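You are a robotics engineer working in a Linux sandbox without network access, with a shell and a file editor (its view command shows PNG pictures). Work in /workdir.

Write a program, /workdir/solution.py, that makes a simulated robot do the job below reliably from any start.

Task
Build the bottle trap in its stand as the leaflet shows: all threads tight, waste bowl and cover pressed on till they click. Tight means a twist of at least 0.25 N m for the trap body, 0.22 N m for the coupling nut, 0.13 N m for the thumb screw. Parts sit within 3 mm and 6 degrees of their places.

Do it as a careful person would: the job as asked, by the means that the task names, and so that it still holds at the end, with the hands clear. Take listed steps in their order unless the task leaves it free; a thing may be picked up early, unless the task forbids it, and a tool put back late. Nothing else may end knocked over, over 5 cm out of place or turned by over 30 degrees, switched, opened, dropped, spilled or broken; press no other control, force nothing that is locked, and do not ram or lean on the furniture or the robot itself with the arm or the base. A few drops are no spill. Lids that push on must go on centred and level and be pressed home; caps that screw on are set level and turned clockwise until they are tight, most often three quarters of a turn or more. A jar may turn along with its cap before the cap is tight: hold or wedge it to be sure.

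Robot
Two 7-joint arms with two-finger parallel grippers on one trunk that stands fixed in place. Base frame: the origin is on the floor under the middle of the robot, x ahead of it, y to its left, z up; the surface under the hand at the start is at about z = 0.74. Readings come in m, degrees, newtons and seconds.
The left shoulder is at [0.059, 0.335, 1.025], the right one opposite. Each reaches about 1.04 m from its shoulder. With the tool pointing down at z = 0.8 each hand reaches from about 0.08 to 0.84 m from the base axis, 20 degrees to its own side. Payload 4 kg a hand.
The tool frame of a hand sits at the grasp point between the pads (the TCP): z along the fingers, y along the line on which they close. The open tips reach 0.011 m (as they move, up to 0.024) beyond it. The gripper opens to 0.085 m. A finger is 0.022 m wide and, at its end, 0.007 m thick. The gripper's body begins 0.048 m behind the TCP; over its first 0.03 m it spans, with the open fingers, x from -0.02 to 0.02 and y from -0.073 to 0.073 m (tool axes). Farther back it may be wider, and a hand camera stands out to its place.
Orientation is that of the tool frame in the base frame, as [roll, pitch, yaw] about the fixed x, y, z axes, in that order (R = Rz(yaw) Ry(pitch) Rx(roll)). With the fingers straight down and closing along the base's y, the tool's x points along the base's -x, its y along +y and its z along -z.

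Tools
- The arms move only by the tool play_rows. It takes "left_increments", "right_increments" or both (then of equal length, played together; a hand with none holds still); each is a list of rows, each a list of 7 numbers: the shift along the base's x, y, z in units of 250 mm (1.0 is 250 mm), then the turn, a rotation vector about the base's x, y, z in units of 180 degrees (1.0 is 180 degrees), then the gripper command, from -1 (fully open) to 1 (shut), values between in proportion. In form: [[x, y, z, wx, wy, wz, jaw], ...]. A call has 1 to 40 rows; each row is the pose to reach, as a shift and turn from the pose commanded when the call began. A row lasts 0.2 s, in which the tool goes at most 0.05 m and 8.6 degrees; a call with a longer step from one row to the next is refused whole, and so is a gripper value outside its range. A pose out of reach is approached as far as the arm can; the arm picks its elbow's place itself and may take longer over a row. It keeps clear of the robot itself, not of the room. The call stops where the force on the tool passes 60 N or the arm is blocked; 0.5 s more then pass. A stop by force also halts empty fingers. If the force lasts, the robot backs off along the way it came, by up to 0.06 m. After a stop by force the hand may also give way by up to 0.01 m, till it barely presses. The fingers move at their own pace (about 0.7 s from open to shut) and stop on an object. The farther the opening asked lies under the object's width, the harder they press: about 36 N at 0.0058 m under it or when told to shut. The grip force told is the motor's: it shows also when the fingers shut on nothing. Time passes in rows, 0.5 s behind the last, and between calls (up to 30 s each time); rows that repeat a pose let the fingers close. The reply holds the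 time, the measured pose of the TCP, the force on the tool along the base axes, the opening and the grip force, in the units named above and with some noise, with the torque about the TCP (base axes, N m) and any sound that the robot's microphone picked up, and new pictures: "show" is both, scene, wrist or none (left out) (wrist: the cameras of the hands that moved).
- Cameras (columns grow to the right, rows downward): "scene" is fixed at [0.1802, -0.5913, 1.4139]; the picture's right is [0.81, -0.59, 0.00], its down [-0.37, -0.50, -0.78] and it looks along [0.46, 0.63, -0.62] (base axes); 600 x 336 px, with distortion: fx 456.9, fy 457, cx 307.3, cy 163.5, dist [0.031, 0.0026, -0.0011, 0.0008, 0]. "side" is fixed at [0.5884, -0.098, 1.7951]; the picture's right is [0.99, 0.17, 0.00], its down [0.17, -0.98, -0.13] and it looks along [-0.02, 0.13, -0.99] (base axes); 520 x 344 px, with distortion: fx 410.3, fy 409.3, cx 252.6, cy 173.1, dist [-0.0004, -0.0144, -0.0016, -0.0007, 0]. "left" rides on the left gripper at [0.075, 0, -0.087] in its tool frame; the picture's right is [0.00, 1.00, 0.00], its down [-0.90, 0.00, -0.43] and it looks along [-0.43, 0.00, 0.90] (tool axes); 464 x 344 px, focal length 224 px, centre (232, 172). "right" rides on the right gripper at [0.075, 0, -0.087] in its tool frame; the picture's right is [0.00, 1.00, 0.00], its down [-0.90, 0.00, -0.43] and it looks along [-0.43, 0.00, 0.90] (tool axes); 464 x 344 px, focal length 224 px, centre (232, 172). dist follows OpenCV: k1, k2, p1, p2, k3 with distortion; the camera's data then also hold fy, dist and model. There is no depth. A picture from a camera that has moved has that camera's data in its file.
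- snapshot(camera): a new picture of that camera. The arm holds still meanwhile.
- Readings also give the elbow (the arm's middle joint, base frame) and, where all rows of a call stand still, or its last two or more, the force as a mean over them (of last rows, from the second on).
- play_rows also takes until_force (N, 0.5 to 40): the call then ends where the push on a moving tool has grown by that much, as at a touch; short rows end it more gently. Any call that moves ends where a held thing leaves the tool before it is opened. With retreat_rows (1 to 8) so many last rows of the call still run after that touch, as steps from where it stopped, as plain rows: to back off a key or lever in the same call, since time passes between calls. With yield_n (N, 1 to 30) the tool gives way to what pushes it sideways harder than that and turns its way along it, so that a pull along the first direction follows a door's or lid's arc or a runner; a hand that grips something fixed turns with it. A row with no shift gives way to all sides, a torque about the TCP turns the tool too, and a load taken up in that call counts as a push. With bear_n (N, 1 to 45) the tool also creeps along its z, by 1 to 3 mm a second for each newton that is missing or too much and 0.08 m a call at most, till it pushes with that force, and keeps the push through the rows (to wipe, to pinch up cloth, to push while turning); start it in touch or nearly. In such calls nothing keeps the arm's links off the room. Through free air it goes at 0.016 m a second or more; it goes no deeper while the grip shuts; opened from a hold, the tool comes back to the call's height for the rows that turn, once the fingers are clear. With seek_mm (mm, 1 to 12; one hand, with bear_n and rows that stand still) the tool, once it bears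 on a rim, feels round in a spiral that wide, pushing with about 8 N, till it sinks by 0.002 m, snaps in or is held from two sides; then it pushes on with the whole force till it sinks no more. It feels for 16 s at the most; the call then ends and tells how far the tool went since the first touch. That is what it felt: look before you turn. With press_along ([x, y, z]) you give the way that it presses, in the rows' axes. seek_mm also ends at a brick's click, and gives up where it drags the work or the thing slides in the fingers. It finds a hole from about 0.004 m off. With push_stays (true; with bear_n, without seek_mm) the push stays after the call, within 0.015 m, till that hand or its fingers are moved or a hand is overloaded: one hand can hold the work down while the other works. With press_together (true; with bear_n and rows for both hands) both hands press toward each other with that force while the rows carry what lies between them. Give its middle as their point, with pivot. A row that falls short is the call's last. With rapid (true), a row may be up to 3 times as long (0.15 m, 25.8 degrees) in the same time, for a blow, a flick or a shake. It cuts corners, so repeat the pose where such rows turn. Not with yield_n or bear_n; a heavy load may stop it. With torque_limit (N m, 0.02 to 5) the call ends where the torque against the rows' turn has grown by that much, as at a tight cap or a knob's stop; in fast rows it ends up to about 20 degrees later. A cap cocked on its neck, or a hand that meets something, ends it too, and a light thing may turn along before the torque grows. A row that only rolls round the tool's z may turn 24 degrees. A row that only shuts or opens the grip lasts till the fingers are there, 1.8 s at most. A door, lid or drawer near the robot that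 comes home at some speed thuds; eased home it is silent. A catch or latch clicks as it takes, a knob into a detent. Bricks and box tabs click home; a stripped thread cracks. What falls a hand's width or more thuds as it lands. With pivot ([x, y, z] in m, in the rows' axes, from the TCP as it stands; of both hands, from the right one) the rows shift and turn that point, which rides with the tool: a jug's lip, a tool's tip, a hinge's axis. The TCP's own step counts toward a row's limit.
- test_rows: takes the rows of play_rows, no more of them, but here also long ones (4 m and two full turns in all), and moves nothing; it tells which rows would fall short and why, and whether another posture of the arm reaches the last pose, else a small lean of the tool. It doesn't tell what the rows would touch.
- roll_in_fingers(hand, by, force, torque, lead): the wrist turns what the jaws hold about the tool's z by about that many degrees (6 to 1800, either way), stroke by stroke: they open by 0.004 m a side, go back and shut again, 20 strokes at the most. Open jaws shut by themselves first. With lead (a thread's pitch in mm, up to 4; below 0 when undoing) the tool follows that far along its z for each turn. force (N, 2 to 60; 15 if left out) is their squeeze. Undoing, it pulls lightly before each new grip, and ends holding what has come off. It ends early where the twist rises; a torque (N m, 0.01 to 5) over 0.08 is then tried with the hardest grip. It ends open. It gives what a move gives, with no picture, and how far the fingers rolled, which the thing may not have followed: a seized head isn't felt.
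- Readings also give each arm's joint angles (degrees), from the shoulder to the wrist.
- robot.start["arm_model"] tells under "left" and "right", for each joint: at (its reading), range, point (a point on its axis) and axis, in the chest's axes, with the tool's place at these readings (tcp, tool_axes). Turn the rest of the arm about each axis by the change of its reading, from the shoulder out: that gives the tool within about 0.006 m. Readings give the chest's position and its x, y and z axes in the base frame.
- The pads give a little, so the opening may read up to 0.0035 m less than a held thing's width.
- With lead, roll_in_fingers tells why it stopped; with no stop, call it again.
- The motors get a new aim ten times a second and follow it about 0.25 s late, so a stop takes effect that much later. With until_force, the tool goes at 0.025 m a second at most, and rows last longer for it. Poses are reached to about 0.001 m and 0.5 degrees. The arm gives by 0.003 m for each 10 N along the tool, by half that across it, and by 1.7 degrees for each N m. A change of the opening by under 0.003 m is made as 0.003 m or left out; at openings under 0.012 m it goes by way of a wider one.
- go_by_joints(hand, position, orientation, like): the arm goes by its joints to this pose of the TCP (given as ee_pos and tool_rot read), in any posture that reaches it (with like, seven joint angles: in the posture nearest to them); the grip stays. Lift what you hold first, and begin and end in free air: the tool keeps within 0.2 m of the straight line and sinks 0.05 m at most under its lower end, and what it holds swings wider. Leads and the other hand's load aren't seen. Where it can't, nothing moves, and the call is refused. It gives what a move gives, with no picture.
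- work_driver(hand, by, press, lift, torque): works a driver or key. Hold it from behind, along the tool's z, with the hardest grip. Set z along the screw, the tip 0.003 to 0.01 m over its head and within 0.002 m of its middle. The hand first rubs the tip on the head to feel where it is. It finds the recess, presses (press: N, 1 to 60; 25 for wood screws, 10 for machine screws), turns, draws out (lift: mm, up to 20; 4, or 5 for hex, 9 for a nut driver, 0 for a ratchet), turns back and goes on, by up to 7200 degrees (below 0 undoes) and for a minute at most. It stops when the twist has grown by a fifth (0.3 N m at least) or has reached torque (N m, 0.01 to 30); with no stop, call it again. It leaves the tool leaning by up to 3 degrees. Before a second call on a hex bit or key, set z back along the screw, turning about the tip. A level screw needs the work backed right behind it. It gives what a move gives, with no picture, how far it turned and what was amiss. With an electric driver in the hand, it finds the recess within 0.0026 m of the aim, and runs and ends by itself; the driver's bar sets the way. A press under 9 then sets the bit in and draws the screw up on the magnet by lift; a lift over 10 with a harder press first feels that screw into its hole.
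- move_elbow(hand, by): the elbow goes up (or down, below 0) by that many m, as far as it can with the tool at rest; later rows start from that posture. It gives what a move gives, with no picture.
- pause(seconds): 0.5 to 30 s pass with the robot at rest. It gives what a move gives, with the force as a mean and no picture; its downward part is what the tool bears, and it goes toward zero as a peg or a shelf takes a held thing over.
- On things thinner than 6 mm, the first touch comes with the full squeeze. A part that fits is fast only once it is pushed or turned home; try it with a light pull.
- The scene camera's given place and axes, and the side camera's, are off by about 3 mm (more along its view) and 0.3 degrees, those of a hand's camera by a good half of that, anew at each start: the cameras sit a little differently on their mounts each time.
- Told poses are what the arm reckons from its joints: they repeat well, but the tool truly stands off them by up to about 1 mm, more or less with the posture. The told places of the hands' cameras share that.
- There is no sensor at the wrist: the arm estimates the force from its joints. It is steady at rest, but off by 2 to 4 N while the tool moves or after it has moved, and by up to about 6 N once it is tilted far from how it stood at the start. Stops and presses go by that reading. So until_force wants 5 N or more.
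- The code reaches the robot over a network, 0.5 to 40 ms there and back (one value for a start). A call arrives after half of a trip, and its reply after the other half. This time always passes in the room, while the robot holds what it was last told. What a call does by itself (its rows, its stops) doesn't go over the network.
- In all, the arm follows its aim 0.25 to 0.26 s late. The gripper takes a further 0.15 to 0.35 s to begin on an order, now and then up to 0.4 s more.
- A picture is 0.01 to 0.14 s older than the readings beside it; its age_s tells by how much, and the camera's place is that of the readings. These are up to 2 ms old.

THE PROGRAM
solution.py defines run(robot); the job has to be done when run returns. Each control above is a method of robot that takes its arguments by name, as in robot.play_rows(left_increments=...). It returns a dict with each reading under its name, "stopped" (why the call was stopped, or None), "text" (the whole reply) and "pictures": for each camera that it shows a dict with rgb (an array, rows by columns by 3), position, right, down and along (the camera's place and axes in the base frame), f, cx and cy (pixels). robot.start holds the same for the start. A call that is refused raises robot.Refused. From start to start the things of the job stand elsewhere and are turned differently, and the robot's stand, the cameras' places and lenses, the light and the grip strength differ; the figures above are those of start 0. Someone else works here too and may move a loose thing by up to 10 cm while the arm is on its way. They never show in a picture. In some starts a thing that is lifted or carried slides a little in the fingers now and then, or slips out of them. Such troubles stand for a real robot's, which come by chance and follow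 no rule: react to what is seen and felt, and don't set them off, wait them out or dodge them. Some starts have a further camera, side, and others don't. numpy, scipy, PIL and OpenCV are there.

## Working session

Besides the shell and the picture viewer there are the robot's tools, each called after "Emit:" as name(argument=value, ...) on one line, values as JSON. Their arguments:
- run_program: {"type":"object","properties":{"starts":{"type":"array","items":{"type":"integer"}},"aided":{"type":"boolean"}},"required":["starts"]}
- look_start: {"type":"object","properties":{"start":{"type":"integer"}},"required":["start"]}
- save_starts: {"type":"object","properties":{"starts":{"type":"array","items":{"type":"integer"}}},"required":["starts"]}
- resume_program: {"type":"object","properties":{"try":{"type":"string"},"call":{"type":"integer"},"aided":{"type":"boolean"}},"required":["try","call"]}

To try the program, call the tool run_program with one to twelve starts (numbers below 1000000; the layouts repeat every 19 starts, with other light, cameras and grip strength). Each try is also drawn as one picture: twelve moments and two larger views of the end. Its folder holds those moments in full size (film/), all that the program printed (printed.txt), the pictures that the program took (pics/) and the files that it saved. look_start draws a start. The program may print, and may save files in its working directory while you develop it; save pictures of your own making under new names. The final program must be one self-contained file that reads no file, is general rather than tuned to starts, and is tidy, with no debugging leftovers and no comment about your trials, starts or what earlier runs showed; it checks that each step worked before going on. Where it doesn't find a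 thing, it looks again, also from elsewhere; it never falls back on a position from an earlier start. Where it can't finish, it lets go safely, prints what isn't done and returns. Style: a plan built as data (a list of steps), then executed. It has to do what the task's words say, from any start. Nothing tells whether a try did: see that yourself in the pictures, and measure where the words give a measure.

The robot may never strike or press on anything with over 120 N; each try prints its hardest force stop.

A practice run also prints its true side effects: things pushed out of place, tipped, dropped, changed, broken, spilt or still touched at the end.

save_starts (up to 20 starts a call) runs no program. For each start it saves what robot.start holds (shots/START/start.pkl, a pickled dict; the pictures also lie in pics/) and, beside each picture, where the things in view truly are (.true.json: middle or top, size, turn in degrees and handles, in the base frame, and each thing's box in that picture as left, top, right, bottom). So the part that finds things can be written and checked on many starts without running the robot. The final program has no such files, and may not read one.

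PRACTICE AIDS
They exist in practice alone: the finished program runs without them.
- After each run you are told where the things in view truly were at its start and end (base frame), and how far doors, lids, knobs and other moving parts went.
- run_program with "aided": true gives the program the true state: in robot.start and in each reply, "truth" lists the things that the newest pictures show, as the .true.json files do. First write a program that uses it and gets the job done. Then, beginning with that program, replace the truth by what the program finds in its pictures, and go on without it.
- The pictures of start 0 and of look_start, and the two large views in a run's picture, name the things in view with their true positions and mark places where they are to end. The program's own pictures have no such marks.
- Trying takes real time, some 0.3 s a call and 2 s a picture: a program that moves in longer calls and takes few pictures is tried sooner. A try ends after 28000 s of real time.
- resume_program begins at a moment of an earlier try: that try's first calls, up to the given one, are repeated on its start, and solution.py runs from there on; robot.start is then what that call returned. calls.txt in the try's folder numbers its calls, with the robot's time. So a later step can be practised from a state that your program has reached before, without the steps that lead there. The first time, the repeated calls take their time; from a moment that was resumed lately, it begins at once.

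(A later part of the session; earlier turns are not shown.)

```bash
cd /workdir && wc -l src/*.py && cat src/a_geom.py src/b_parts.py
```

```text
  210 src/a_geom.py
   93 src/b_parts.py
   63 src/c_hand.py
  252 src/d_vision.py
  271 src/e_scene.py
  194 src/f_arm.py
  379 src/g_job.py
  331 src/h_build.py
   68 src/i_plan.py
 1861 total
import itertools
from contextlib import contextmanager, nullcontext
from dataclasses import dataclass, replace
from functools import cached_property, lru_cache, partial

import cv2
import numpy as np
from scipy import ndimage, optimize
from scipy.spatial.transform import Rotation

MM = 0.001
EX, EY, EZ = np.eye(3)


# ---------------------------------------------------------------- frames

def turn(axis, degrees):
    return Rotation.from_rotvec(np.asarray(axis, float) * degrees, degrees=True).as_matrix()


def frame(rot=np.eye(3), pos=(0, 0, 0)):
    pose = np.eye(4)
    pose[:3, :3], pose[:3, 3] = rot, pos
    return pose


def shift(x=0.0, y=0.0, z=0.0):
    return frame(pos=(x, y, z))


def inverse(pose):
    return frame(pose[:3, :3].T, -pose[:3, :3].T @ pose[:3, 3])


def apply(pose, points):
    return np.asarray(points) @ pose[:3, :3].T + pose[:3, 3]


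def rotation_vector(rot):
    return Rotation.from_matrix(rot).as_rotvec(degrees=True)


def unit(vector):
    return vector / np.maximum(np.linalg.norm(vector, axis=-1, keepdims=True), 1e-12)


def angle_between(a, b):
    return float(np.degrees(np.arccos(np.clip(unit(a) @ unit(b), -1, 1))))


def heading(vector):
    return float(np.degrees(np.arctan2(vector[1], vector[0])))


def wrap(degrees, period=360.0):
    return (degrees + period / 2) % period - period / 2


def turned_about(pose, point, rot):
    return frame(rot, point - rot @ point) @ pose


def blend(start, end, share):
    rot = Rotation.from_rotvec(rotation_vector(end[:3, :3] @ start[:3, :3].T) * share, degrees=True).as_matrix()
    return frame(rot @ start[:3, :3], start[:3, 3] + share * (end[:3, 3] - start[:3, 3]))


def gap(a, b):
    """Distance and angle between two poses."""
    return np.linalg.norm(a[:3, 3] - b[:3, 3]), np.linalg.norm(rotation_vector(a[:3, :3] @ b[:3, :3].T))


# ---------------------------------------------------------------- shapes

class Solid:
    """A turned solid, or a regular prism, from its counter-clockwise (radius, height) outline in mm."""

    CELL = 0.25 * MM

    def __init__(self, outline, sides=0, pose=np.eye(4)):
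        self.outline = np.array(outline, float) * MM
        self.sides, self.pose, self.to_local = sides, pose, np.linalg.inv(pose)
        cells = np.round(self.outline / self.CELL).astype(np.int32) + 8
        cells[cells[:, 0] == 8, 0] = 0
        section = np.zeros(cells.max(0)[::-1] + 8, np.uint8)
        cv2.fillPoly(section, [cells], 1)
        self.section = cv2.erode(section, np.ones((4, 4), np.uint8)).astype(bool)

    def contains(self, points):
        x, y, z = np.moveaxis(apply(self.to_local, points), -1, 0)
        radius = np.hypot(x, y)
        if self.sides:
            step = 2 * np.pi / self.sides
            radius = radius * np.cos((np.arctan2(y, x) + step / 2) % step - step / 2)
        rows, cols = self.section.shape
        return self.section[np.clip((z / self.CELL + 8.5).astype(int), 0, rows - 1),
                            np.minimum((radius / self.CELL + 8.5).astype(int), cols - 1)]

    def ring(self, radius, height, angles):
        if self.sides:
            step = 2 * np.pi / self.sides
            facing = np.round(angles / step) * step
            radius = radius / np.cos(angles - facing)
        else:
            facing = angles
        flat = np.zeros_like(angles)
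        return (np.stack([radius * np.cos(angles), radius * np.sin(angles), flat + height], -1),
                np.stack([-np.sin(facing), np.cos(facing), flat], -1))

    def edges(self, eye, spacing):
        """Points and tangents of the creases and of the outline as seen from the eye."""
        ex, ey, ez = apply(self.to_local, eye)
        found = []
        for (r0, z0), (r1, z1) in zip(self.outline, np.roll(self.outline, -1, 0)):
            if r0 > 0:
                count = max(8, int(2 * np.pi * r0 / spacing))
                found.append(self.ring(r0, z0, (np.arange(count) + 0.5) * 2 * np.pi / count))
            if z1 - z0 < 2.4 * MM or min(r0, r1) <= 0:
                continue
            if self.sides:
                angles = (np.arange(self.sides) + 0.5) * 2 * np.pi / self.sides
            else:
                cosine = (r0 + (r1 - r0) / (z1 - z0) * (ez - z0)) / max(np.hypot(ex, ey), 1e-9)
                if abs(cosine) >= 1:
                    continue
                angles = np.arctan2(ey, ex) + np.arccos(cosine) * np.array([-1, 1])
            count = max(1, int((z1 - z0) / spacing))
            share = (np.arange(count)[:, None] + 0.5) / count
            for low, high in zip(self.ring(r0, z0, angles)[0], self.ring(r1, z1, angles)[0]):
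                found.append((low + share * (high - low), np.tile(unit(high - low), (count, 1))))
        points, tangents = (np.concatenate(column) for column in zip(*found))
        return apply(self.pose, points), tangents @ self.pose[:3, :3].T

    def surface(self, spacing):
        points = []
        for start, end in zip(self.outline, np.roll(self.outline, -1, 0)):
            count = max(1, int(round(np.linalg.norm(end - start) / spacing)))
            for radius, height in start + (end - start) * np.arange(count)[:, None] / count:
                around = max(1, int(np.ceil(2 * np.pi * radius / spacing)))
                points.append(self.ring(radius, height, np.arange(around) * 2 * np.pi / around)[0])
        return apply(self.pose, np.concatenate(points))


class Box:
    """A box between two corners given in mm."""

    def __init__(self, low, high):
        self.low, self.high = np.array(low, float) * MM, np.array(high, float) * MM

    def contains(self, points):
        return np.all((points > self.low + 0.3 * MM) & (points < self.high - 0.3 * MM), -1)

    def edges(self, eye, spacing):
        points, tangents = [], []
        for axis in range(3):
            count = max(1, int((self.high - self.low)[axis] / spacing))
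            for corner in itertools.product(*[(self.low[i], self.high[i]) if i != axis else (0,) for i in range(3)]):
                along = self.low[axis] + (self.high - self.low)[axis] * (np.arange(count) + 0.5) / count
                points.append(np.array(corner) + along[:, None] * np.eye(3)[axis])
                tangents.append(np.tile(np.eye(3)[axis], (count, 1)))
        return np.concatenate(points), np.concatenate(tangents)

    def surface(self, spacing):
        ticks = [np.linspace(a, b, int(np.ceil((b - a) / spacing)) + 1) for a, b in zip(self.low, self.high)]
        points = np.stack(np.meshgrid(*ticks), -1).reshape(-1, 3)
        return points[~self.contains(points)]


class Shape:
    """A union of solids."""

    def __init__(self, *solids):
        self.solids = solids
        self.cloud = np.concatenate([solid.surface(4 * MM) for solid in solids])
        self.middle = (self.cloud.min(0) + self.cloud.max(0)) / 2
        self.reach = np.linalg.norm(self.cloud - self.middle, axis=1).max()
        self.samples = self.cloud[np.linspace(0, len(self.cloud) - 1, 97).astype(int)]

    def contains(self, points):
        return np.any([solid.contains(points) for solid in self.solids], 0)

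    def hides(self, points, eye, step=1.0 * MM):
        """Which points lie behind this shape as seen from the eye, all in the shape's frame."""
        hidden = np.zeros(len(points), bool)
        rays = unit(eye - points)
        nearest = np.sum((self.middle - points) * rays, 1)
        chord = self.reach ** 2 - np.sum((self.middle - points) ** 2, 1) + nearest ** 2
        close = (chord > 0) & (nearest + np.sqrt(np.abs(chord)) > 0)
        if close.any():
            first = np.maximum(nearest - np.sqrt(np.abs(chord)), 0.6 * MM)[close]
            length = (nearest + np.sqrt(np.abs(chord)))[close] - first
            travel = first[:, None] + np.arange(0, max(length.max(), step), step)
            samples = points[close, None] + travel[..., None] * rays[close, None]
            hidden[close] = self.contains(samples.astype(np.float32)).any(1)
        return hidden

    def visible_edges(self, eye, spacing):
        points, tangents = (np.concatenate(column) for column in zip(*[s.edges(eye, spacing) for s in self.solids]))
        seen = ~self.hides(points, eye)
        return points[seen], tangents[seen]

    def settled(self, down):
        """The pose in which the shape comes to rest at height 0 when it is set down this way round."""
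        arms, basis = self.cloud - self.cloud.mean(0), np.eye(3)[np.abs(down) < 0.5]
        if not down[2]:
            lean = optimize.minimize(lambda lean: (arms @ unit(down + lean @ basis)).max(), [0, 0], method="Nelder-Mead",
                                     options={"initial_simplex": [[0.05, 0.05], [-0.05, 0.05], [0, -0.05]]}).x
            down = unit(down + lean @ basis)
        rot = turn(unit(np.cross(down, -EZ)) if down[2] < 1 else EX, angle_between(down, -EZ))
        return frame(rot, -EZ * (self.cloud @ rot[2]).min())
# ---------------------------------------------------------------- the kit (lengths in mm)

def tube(inner, outer, height, foot=0.0):
    return [(inner, foot), (outer, foot), (outer, foot + height), (inner, foot + height)]


def turned(*outline):
    return Shape(Solid(outline))


def rails(x, y):
    return [Box((x - 34, y + side * 12 - 3.3, 0), (x + 34, y + side * 12 + 3.3, 7)) for side in (-1, 1)]


@dataclass(frozen=True, eq=False)
class Item:
    """A piece of the kit. Its frame has the origin under its foot and z along its axis."""

    name: str
    colour: str
    shape: Shape
    width: float = 0.0       # across the place where it is gripped
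    grip: float = 0.0        # of the finger tips above its foot
    seat: float = 0.0        # of its foot above the board, once it is home
    proud: float = 0.0       # how far above the seat it rests before it is screwed or pressed home
    period: float = 0.0      # degrees after which it looks the same again; 0 if it is round
    wall: float = 0.0        # from its axis to between the fingers, for a rubber ring, which is taken by its wall

    @property
    def height(self):
        return self.shape.cloud[:, 2].max()

    @property
    def is_ring(self):
        return self.height < 10 * MM

    def span(self, low, high):
        """Its greatest width between two heights, in mm."""
        points = self.shape.solids[0].surface(2 * MM)
        return round(2 * np.hypot(*points[(points[:, 2] >= low) & (points[:, 2] <= high), :2].T).max() / MM, 1)

    @cached_property
    def rests(self):
        """The ways it can lie on a level surface: upright, on a side, upside down; a ring also on its rails."""
        if self.is_ring:
            return [shift(z=RAIL_HEIGHT), np.eye(4)]
        side = self.shape.settled(EY)
        sides = [side] if abs(side[2, 2]) < 0.99 else []
        if self.period == 360:
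            sides += [side @ frame(turn(EZ, -roll)) for roll in (102, 204)]
        return [np.eye(4), *sides, self.shape.settled(EZ)]


TABLE_HEIGHT, BOARD_THICKNESS, RAIL_HEIGHT = 0.74, 16 * MM, 7 * MM
BOARD_HALF_SIZE = np.array([145, 360]) * MM
SCREW_PEG = shift(5 * MM, -220 * MM)
FIXTURES = Shape(*rails(95, 130), *rails(-85, 220), *rails(-85, 305), *rails(5, -130), *rails(95, -130),
                 Solid(tube(0, 12, 22), pose=shift(5 * MM, 220 * MM)), Solid(tube(3.4, 9, 15), pose=SCREW_PEG))
BOARD = Item("parts board", "board", Shape(Box((-145, -360, -16), (145, 360, 0)), *FIXTURES.solids), period=360)
STAND = Item("stand", "wood", Shape(Box((-70, -80, 0), (70, 80, 20)),
                                    Solid(tube(25.8, 36, 14, 20), 6, frame(turn(EZ, 90)))), period=180)

CUP = Item("trap cup", "white", Shape(
    Solid([(0, 15.4), (29.6, 15.4), (29.6, 40.6), (26.1, 40.6), (26.1, 58), (23.3, 58), (23.3, 19), (0, 19)]),
    Solid(tube(0, 25.2, 15.4), 6, frame(turn(EZ, 90)))), width=52, grip=44, seat=20, period=60)
SIEVE = Item("hair sieve", "teal", turned((0, 0), (22.5, 0), (22.5, 49), (19.4, 49), (19.4, 2), (0, 2)),
             width=44.8, grip=40.5, seat=39)
SEAL = Item("cup seal", "black", turned(*tube(26.6, 30, 5)), width=5.8, grip=1.5, seat=60.4, wall=27.1)
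BODY = Item("trap body", "white", Shape(
    Solid([(27, 0), (29.7, 0), (29.7, 62.5), (27.4, 64.5), (20.9, 64.5), (20.9, 76), (16.6, 76), (16.6, 60), (27, 60)]),
    Solid(tube(13, 16, 42.5, 27), pose=frame(turn(EY, 90), (0, 0, 43 * MM)))),
    width=42, grip=66, seat=65, proud=6, period=360)
PIPE = Item("dip pipe", "grey", turned((13.3, 0), (15.8, 0), (15.8, 71.6), (19.3, 71.6), (19.3, 74.6), (15.8, 74.6),
                                       (15.8, 127), (13.3, 127)), width=32, grip=98, seat=69.4)
WASHER = Item("pipe washer", "red", turned(*tube(16.5, 20.5, 7)), width=8.2, grip=3.5, seat=144, wall=16.4)
SLIP_RING = Item("slip ring", "blue", turned(*tube(16.6, 20.5, 5)), width=40.8, seat=151)
NUT = Item("coupling nut", "white", turned((22.2, 0), (25.3, 0), (25.3, 29), (17.2, 29), (17.2, 26.2), (22.2, 26.2)),
           width=50.8, grip=13, seat=131, proud=6)
BOWL = Item("waste bowl", "white", turned(
    (16.3, 0), (20, 0), (20, 19.2), (25.7, 19.2), (25.7, 36.7), (29.9, 36.7), (29.9, 40.5), (24.2, 40.5), (24.2, 48),
    (22.1, 48), (22.1, 22), (6.5, 22), (6.5, 29.5), (3.3, 29.5), (3.3, 18), (16.3, 18)),
    width=48.4, grip=41.5, seat=178, proud=1.2)
GASKET = Item("waste gasket", "orange", turned(*tube(24.9, 30, 5)), width=7.7, grip=2, seat=218.4, wall=26.2)
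FIBRE_WASHER = Item("fibre washer", "yellow", turned(*tube(24.7, 30, 4)), width=59.6, seat=223.2)
STRAINER = Item("waste strainer", "steel", turned(
    (3.7, 0), (21.3, 0), (21.3, 16.1), (29.7, 16.1), (29.7, 18.5), (19.1, 18.5), (19.1, 2.2), (3.7, 2.2)),
    width=59.2, grip=12, seat=211.2)
SCREW = Item("thumb screw", "brass", turned((0, 0), (2.7, 0), (2.7, 13.2), (8.8, 13.2), (8.8, 43), (0, 43)),
             width=17.6, grip=30, seat=202, proud=6)
COVER = Item("waste cover", "steel", turned(
    (9.3, 0), (13.8, 0), (13.8, 11.2), (29, 11.2), (29, 15.7), (25.9, 18.8), (0, 18.8), (0, 11.2), (9.3, 11.2)),
    width=57.6, grip=9, seat=233.6, proud=1.6)
PARTS = (CUP, SIEVE, SEAL, BODY, PIPE, WASHER, SLIP_RING, NUT, BOWL, GASKET, FIBRE_WASHER, STRAINER, SCREW, COVER)
```

```bash
cd /workdir && cat src/c_hand.py src/d_vision.py
```

```text
# ---------------------------------------------------------------- the hand (tool frame)

FULL_OPENING, PAD_HALF_WIDTH, JAW_ROOM = 0.085, 11 * MM, 10 * MM
DOWN = np.diag([-1.0, 1.0, -1.0])
HAND_BULK = Shape(Box((-45, -76, -360), (98, 76, -25)))


def tip_reach(opening):
    """How far the finger tips reach beyond the tool's origin at this opening."""
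    sine = 0.643 - (FULL_OPENING - opening) / 2 / 0.05715
    return 0.011 + 0.05715 * (np.sqrt(1 - sine ** 2) - 0.766)


def tool_rotation(yaw, pitch=0.0):
    """Fingers down, camera opposite to the yaw heading; the pitch swings the fingers toward that heading."""
    return turn(EZ, yaw) @ turn(EY, -pitch) @ DOWN


def hand_boxes(opening):
    """Boxes that enclose the hand and the wrist; the first two are the pads."""
    y, z = opening / 2 / MM, tip_reach(opening) / MM
    fingers = [(11, y, y + 7, z - 37.5, z), (8, y, y + 15, z - 10, z - 4), (8, y, y + 19, z - 17, z - 10),
               (12, y, y + 25, z - 26, z - 17), (18, y, y + 33, z - 45, z - 26),
               (20, max(y - 8, 0), min(y + 45, 76), z - 62, z - 42), (20, 0, 76, -92, z - 60)]
    boxes = [Box((-x, min(s * y0, s * y1), z0), (x, max(s * y0, s * y1), z1))
             for x, y0, y1, z0, z1 in fingers for s in (-1, 1)]
    return boxes + [Box((-20, -42, -100), (20, 42, -48)), Box((-55, -20, -121), (-30, 20, -81)),
                    Box((62, -25, -115), (98, 25, -81)), Box((38, -20, -125), (75, 20, -100)),
                    Box((35, -45, -177), (85, 45, -128)), Box((-42, -42, -360), (42, 42, -97))]


@lru_cache
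def hand_cloud(opening):
    """Points on the hand, closer together on the fingers."""
    return np.concatenate([box.surface((5 if i < 10 else 12) * MM) for i, box in enumerate(hand_boxes(opening))])


@dataclass(frozen=True, eq=False)
class Grasp:
    """A way to hold a part: the tool's pose in the part's frame, the width between the pads, and how poor a way it is."""

    tool: np.ndarray
    width: float
    cost: float = 0.0

    @property
    def opening(self):
        return self.width + JAW_ROOM


def clasp(width, grip, spin=0.0, pitch=0.0, deepest=np.inf):
    """A grasp across a part's axis, with the pads' lowest corner at the grip height, at most so deep past the axis."""
    cosine, sine, reach = np.cos(np.radians(pitch)), np.sin(np.radians(abs(pitch))), tip_reach(width)
    past_axis = min(max(PAD_HALF_WIDTH * (2 * cosine - max(0, 1 - abs(pitch) / 30)), 10 * MM), deepest)
    along = (past_axis - reach * sine - PAD_HALF_WIDTH * abs(cosine)) * np.sign(pitch)
    tool = frame(tool_rotation(0, pitch), (along, 0, grip + reach * cosine + PAD_HALF_WIDTH * sine))
    return Grasp(frame(turn(EZ, spin)) @ tool, width)


def pinch(width, grip, spin, pitch, aside=0.0):
    """A grasp with the middle of the finger tips at the grip height, this far aside from the part's axis."""
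    tips = frame(tool_rotation(0, pitch), (0, aside, grip))
    return Grasp(frame(turn(EZ, spin)) @ tips @ shift(z=-tip_reach(width)), width)
# ---------------------------------------------------------------- pictures

BOARD_RGB = np.array([72.0, 88.0, 76.0])
# log(red/green), log(blue/green), their spread, and the range of log brightness, with the board at BOARD_RGB
COLOURS = {"board": (-0.18, -0.13, 0.07, 3.3, 4.62), "table": (-0.20, -0.17, 0.07, 4.8, 5.5),
           "wood": (0.30, -0.38, 0.12, 3.6, 5.4), "white": (0.04, 0.01, 0.08, 4.3, 5.9),
           "grey": (0.02, 0.04, 0.08, 3.4, 5.1), "steel": (0.03, 0.03, 0.08, 3.6, 5.9),
           "black": (0.0, -0.06, 0.16, 2.0, 3.95), "teal": (-0.80, 0.0, 0.30, 2.6, 5.0),
           "blue": (-0.24, 0.39, 0.20, 3.6, 5.4), "red": (0.85, -0.12, 0.25, 3.2, 5.2),
           "orange": (0.61, -0.65, 0.20, 3.4, 5.2), "yellow": (0.17, -0.80, 0.21, 3.6, 5.4),
           "brass": (0.27, -0.93, 0.26, 3.0, 5.4)}
KINDRED = ({"white", "grey", "steel", "black"}, {"yellow", "brass"})
DIRECTIONS = 8


def kin_of(colour):
    """The colours that a picture does not tell from this one."""
    return next((group for group in KINDRED if colour in group), {colour})


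class View:
    """A hand camera's picture with the camera's pose; the hand in it is masked out."""

    def __init__(self, picture, tool, opening, mount, tint=None):
        axes = Rotation.from_matrix(np.transpose([picture[key] for key in ("right", "down", "along")])).as_matrix()
        self.told, self.tool, self.opening = frame(axes, picture["position"]), tool, opening
        self.focal, self.centre = picture["f"], np.array([picture["cx"], picture["cy"]]) - 0.5
        self.raw = cv2.GaussianBlur(np.asarray(picture["rgb"], np.float32), (0, 0), 0.6)
        self.size = np.array(self.raw.shape[1::-1])
        self.set_mount(mount)
        self.tint = self.board_colour() if tint is None else tint
        self.image, self.shares = np.float32(self.raw * BOARD_RGB / self.tint), {}

    def set_mount(self, mount):
        self.camera = self.told @ mount
        self.eye = self.camera[:3, 3]
        hand = np.zeros(self.raw.shape[:2], np.uint8)
        for box in hand_boxes(self.opening)[:15]:
            corners = self.project(apply(self.tool, list(itertools.product(*zip(box.low, box.high)))))
            cv2.fillConvexPoly(hand, cv2.convexHull(np.round(corners).astype(np.int32)), 1)
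        self.free = cv2.dilate(hand, np.ones((5, 5), np.uint8)) == 0
        self.free[:3], self.free[-3:], self.free[:, :3], self.free[:, -3:] = False, False, False, False

    def move(self, offset):
        """Corrects where the hand stood when the picture was taken."""
        self.told, self.tool, self.camera = (shift(*offset) @ pose for pose in (self.told, self.tool, self.camera))
        self.eye = self.camera[:3, 3]

    def board_colour(self):
        """The darker green in the picture."""
        red, green, blue = np.moveaxis(self.raw, -1, 0)
        greenish = self.free & (green > 1.04 * red) & (green > 1.06 * blue) & (green > 30)
        pixels = self.raw[greenish] if greenish.any() else BOARD_RGB[None]
        return np.median(pixels[pixels[:, 1] <= np.median(pixels[:, 1])], 0)

    def project(self, points):
        local = (points - self.eye) @ self.camera[:3, :3]
        return local[..., :2] / np.maximum(local[..., 2:], 0.005) * self.focal + self.centre

    def pixels(self, uv):
        cols, rows = np.moveaxis(np.clip(uv + 0.5, 0, self.size - 1).astype(int), -1, 0)
        return rows, cols

    def sees(self, points):
        return self.free[self.pixels(self.project(points))]

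    @cached_property
    def likeness(self):
        """For each colour, how much each pixel looks like it."""
        red, green, blue = np.moveaxis(np.log(self.image + 8), -1, 0)
        level, likeness = (red + green + blue) / 3, {}
        for name, (warm, cool, spread, darkest, brightest) in COLOURS.items():
            misfit = (((red - green - warm) ** 2 + (blue - green - cool) ** 2) / spread ** 2
                      + (level - np.clip(level, darkest, brightest)) ** 2 / 0.12 ** 2)
            likeness[name] = 1 / (1 + misfit / 2) ** 2
        return likeness

    def share(self, colour):
        """For each pixel, how surely it has this colour rather than an unrelated one."""
        if colour not in self.shares:
            kin = kin_of(colour) - {colour}
            best = np.max([likeness for name, likeness in self.likeness.items() if name not in kin], 0)
            self.shares[colour] = (self.likeness[colour] / (best + 0.01)) ** 2
        return self.shares[colour]

    @cached_property
    def edge_maps(self):
        """For each direction across an edge, how clear an edge there is at each pixel."""
        smooth = np.log(cv2.GaussianBlur(self.image, (0, 0), 0.5) + 25)
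        across, down = (cv2.Sobel(smooth, -1, dx, 1 - dx) / 8 for dx in (1, 0))
        total = np.linalg.norm(np.hypot(across, down), axis=2) + 1e-6
        maps = []
        for angle in np.arange(DIRECTIONS) * np.pi / DIRECTIONS:
            slope = np.linalg.norm(across * np.cos(angle) + down * np.sin(angle), axis=2)
            maps.append(slope ** 2 / (slope ** 2 + 0.055 ** 2) * (slope / total) ** 4)
        return np.array(maps, np.float32)

    def hidden(self, points, others):
        hidden = np.zeros(len(points), bool)
        for shape, pose in others:
            back = inverse(pose)
            hidden |= shape.hides(apply(back, points), apply(back, self.eye))
        return hidden

    def shown(self, item, pose, others=()):
        """The share of the item that is in the picture and not hidden."""
        points = apply(pose, item.shape.samples[::2])
        return np.mean(self.sees(points) & ~self.hidden(points, others))

    def outline(self, shape, pose, others=(), pixels=2.5):
        """The shape's edge points and tangents (in its frame) that the camera can see."""
        eye = apply(inverse(pose), self.eye)
        spacing = pixels * np.linalg.norm(eye - shape.middle) / self.focal
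        points, tangents = shape.visible_edges(eye, spacing)
        seen = ~self.hidden(apply(pose, points), others)
        return points[seen], tangents[seen]

    def across(self, points, tangents):
        """Pixels of edge points and the unit normals of the edges in the picture."""
        uv = self.project(points)
        along = unit(self.project(points + 1e-4 * tangents) - uv)
        return uv, along[:, ::-1] * [-1, 1]

    def measure(self, pose, outline, radius):
        """Finds the picture's edges near an outline: world points, pixel gradients, offsets and weights."""
        points = apply(pose, outline[0])
        uv, normal = self.across(points, outline[1] @ pose[:3, :3].T)
        steps = np.arange(-radius - 1, radius + 1.01, 0.25)
        profile = 0
        for side in (-1, 0, 1):
            at = np.float32(uv[:, None] + steps[:, None] * normal[:, None] + side * (normal[:, ::-1] * [1, -1])[:, None])
            profile = profile + cv2.remap(self.image, at[..., 0], at[..., 1], cv2.INTER_CUBIC) / 3
        slope, steps = np.linalg.norm(profile[:, 4:] - profile[:, :-4], axis=2), steps[3:-3]
        before, here, after = slope[:, :-2], slope[:, 1:-1], slope[:, 2:]
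        merit = (here >= after) * (here > before) * np.minimum(here, 30) * np.exp(-(steps / radius) ** 2)
        best = np.arange(len(uv)), merit.argmax(1)
        offset = steps[best[1]] + 0.125 * (before - after)[best] / np.minimum((before - 2 * here + after)[best], -1e-6)
        weight = np.clip((here[best] - 4) / 15, 0, 1) * (merit[best] > 0) / (1 + (offset / (0.4 * radius)) ** 2) ** 2
        gradient = np.stack([np.sum((self.project(points + 1e-5 * axis) - uv) * normal, 1) / 1e-5
                             for axis in np.eye(3)], 1)
        return points, gradient, np.where(weight > 0, offset, 0), weight * self.free[self.pixels(uv)]

    def edge_layers(self, normal):
        return np.round(np.arctan2(normal[:, 1], normal[:, 0]) * DIRECTIONS / np.pi).astype(int) % DIRECTIONS

    def clarity(self, shape, pose, others=(), moves=np.zeros((1, 3))):
        """How many clear edges of the picture lie on those of the shape at the pose, after each move."""
        points, tangents = self.outline(shape, pose, others)
        points = apply(pose, points)
        layers = self.edge_layers(self.across(points, tangents @ pose[:3, :3].T)[1])
        at = self.pixels(self.project(points + moves[:, None]))
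        return np.sum(self.edge_maps[(layers, *at)] * self.free[at], 1)

    def agreement(self, item, pose, others=(), moves=np.zeros((1, 3))):
        """How well edges and colours bear out the item at the pose, after each move, and how much of it shows."""
        points, tangents = self.outline(item.shape, pose, pixels=4)
        points, body = apply(pose, points), apply(pose, item.shape.samples)
        uv, normal = self.across(points, tangents @ pose[:3, :3].T)
        facing = self.edge_layers(normal)
        distance = np.linalg.norm(apply(pose, item.shape.middle) - self.eye)
        sideways = np.c_[normal, 0 * facing] @ self.camera[:3, :3].T * 3.5 * distance / self.focal
        beside = np.concatenate([points + sideways, points - sideways])
        behind = beside + unit(beside - self.eye) * 2 * item.shape.reach
        beside = beside[~self.hidden(behind, [(item.shape, pose)])]
        means, shown = [], 1.0
        for samples, layer in ((points, None), (body, self.share(item.colour)), (beside, self.share(item.colour))):
            rows, cols = self.pixels(self.project(samples + moves[:, None]))
            seen = self.free[rows, cols] & ~self.hidden(samples, others)
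            values = self.edge_maps[facing, rows, cols] if layer is None else layer[rows, cols]
            means.append(np.sum(values * seen, 1) / (seen.sum(1) + 1))
            shown = np.minimum(shown, seen.sum(1) / (len(samples) + 1))
        return np.sqrt(np.maximum(means[0] * (means[1] - means[2]), 0)), shown


# ---------------------------------------------------------------- fitting shapes to pictures

def twist_rows(points, gradient, centre, axes):
    """How a shift and a turn about the centre, in these axes, move edge points across their edges."""
    return np.hstack([gradient @ axes, np.cross(points - centre, gradient) @ axes])


def twisted(pose, twist, centre, axes=np.eye(3)):
    rot = Rotation.from_rotvec(axes @ twist[3:]).as_matrix()
    return shift(*(axes @ twist[:3])) @ turned_about(pose, centre, rot)


def variances(slack):
    """Variances from a slack: three shifts in mm and three turns in degrees."""
    return (np.array(slack) * np.repeat([MM, np.pi / 180], 3)) ** 2


def fit(shape, pose, views, slack, others=(), radius=4.0, axes=np.eye(3), centre=None):
    """Moves a shape, within its slack, until its edges lie on those in the pictures."""
    centre = apply(pose, shape.middle) if centre is None else centre
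    prior, twist, found = 1 / variances(slack), np.zeros(6), pose
    for step in range(9):
        if step in (0, 4):
            outlines = [view.outline(shape, found, others) for view in views]
        matrix, vector = np.diag(prior), -prior * twist
        for view, outline in zip(views, outlines):
            if len(outline[0]):
                points, gradient, offset, weight = view.measure(found, outline, max(1.5, radius * 0.72 ** step))
                rows = twist_rows(points, gradient, centre + axes @ twist[:3], axes)
                depth = np.r_[0.008 * (centre - view.eye) @ axes, 0, 0, 0]
                doubt = np.diag(variances((0.2, 0.2, 0.2, 0.4, 0.4, 0.1))) + np.outer(depth, depth)
                weighted = np.linalg.solve(np.eye(6) + (rows.T * weight) @ rows @ doubt, rows.T * weight)
                matrix, vector = matrix + weighted @ rows, vector + weighted @ offset
        twist = twist + np.linalg.solve(matrix, vector)
        found = twisted(pose, twist, centre, axes)
    return found


def level_moves(reach, step):
    steps = np.arange(-reach, reach + step / 2, step)
    return np.array([(x, y, 0) for x in steps for y in steps])


def clearest(things, views, reach, others=()):
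    """The level shift, within the reach, that puts the edges of these shapes and poses on the clearest ones seen."""
    moves = level_moves(reach, reach / 10)
    scores = sum(view.clarity(*thing, [*others, *(rest for rest in things if rest is not thing)], moves)
                 for thing in things for view in views)
    return shift(*moves[scores.argmax()])


def calibrate(views, landmarks, mount):
    """Finds how a camera sits on its mount, and where the landmarks are, from views at several headings."""
    poses = [clearest([landmark], views, 10 * MM) @ landmark[1] for landmark in landmarks]
    prior = 1 / np.concatenate([variances((2, 2, 2, 0.2, 0.2, 0.2))] + [variances((20, 20, 0.2, 0.03, 0.03, 3))] * len(poses))
    state = np.r_[mount[:3, 3], np.radians(rotation_vector(mount[:3, :3])), np.zeros(6 * len(poses))]
    for step in range(10):
        if step in (0, 5):
            outlines = [[view.outline(shape, pose, pixels=4) for (shape, _), pose in zip(landmarks, poses)]
                        for view in views]
        matrix, vector = np.diag(prior), -prior * state
        for view, sights in zip(views, outlines):
            square, column = np.zeros_like(matrix), np.zeros_like(vector)
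            for i, (pose, outline) in enumerate(zip(poses, sights)):
                points, gradient, offset, weight = view.measure(pose, outline, max(1.5, 4 * 0.8 ** step))
                rows = np.zeros((len(points), len(prior)))
                rows[:, :6] = -twist_rows(points, gradient, view.eye, view.camera[:3, :3])
                rows[:, 6 * i + 6:6 * i + 12] = twist_rows(points, gradient, pose[:3, 3], np.eye(3))
                square, column = square + (rows.T * weight) @ rows, column + rows.T @ (weight * offset)
            own = square[:, :6] @ np.linalg.inv(square[:6, :6] + np.diag(1 / variances((0.3, 0.3, 0.3, 0.04, 0.04, 0.04))))
            matrix, vector = matrix + square - own @ square[:6], vector + column - own @ column[:6]
        change = np.linalg.solve(matrix, vector)
        state += change
        mount = mount @ twisted(np.eye(4), change[:6], np.zeros(3))
        poses = [twisted(pose, change[6 * i + 6:6 * i + 12], pose[:3, 3]) for i, pose in enumerate(poses)]
        for view in views:
            view.set_mount(mount)
    return mount, poses
```

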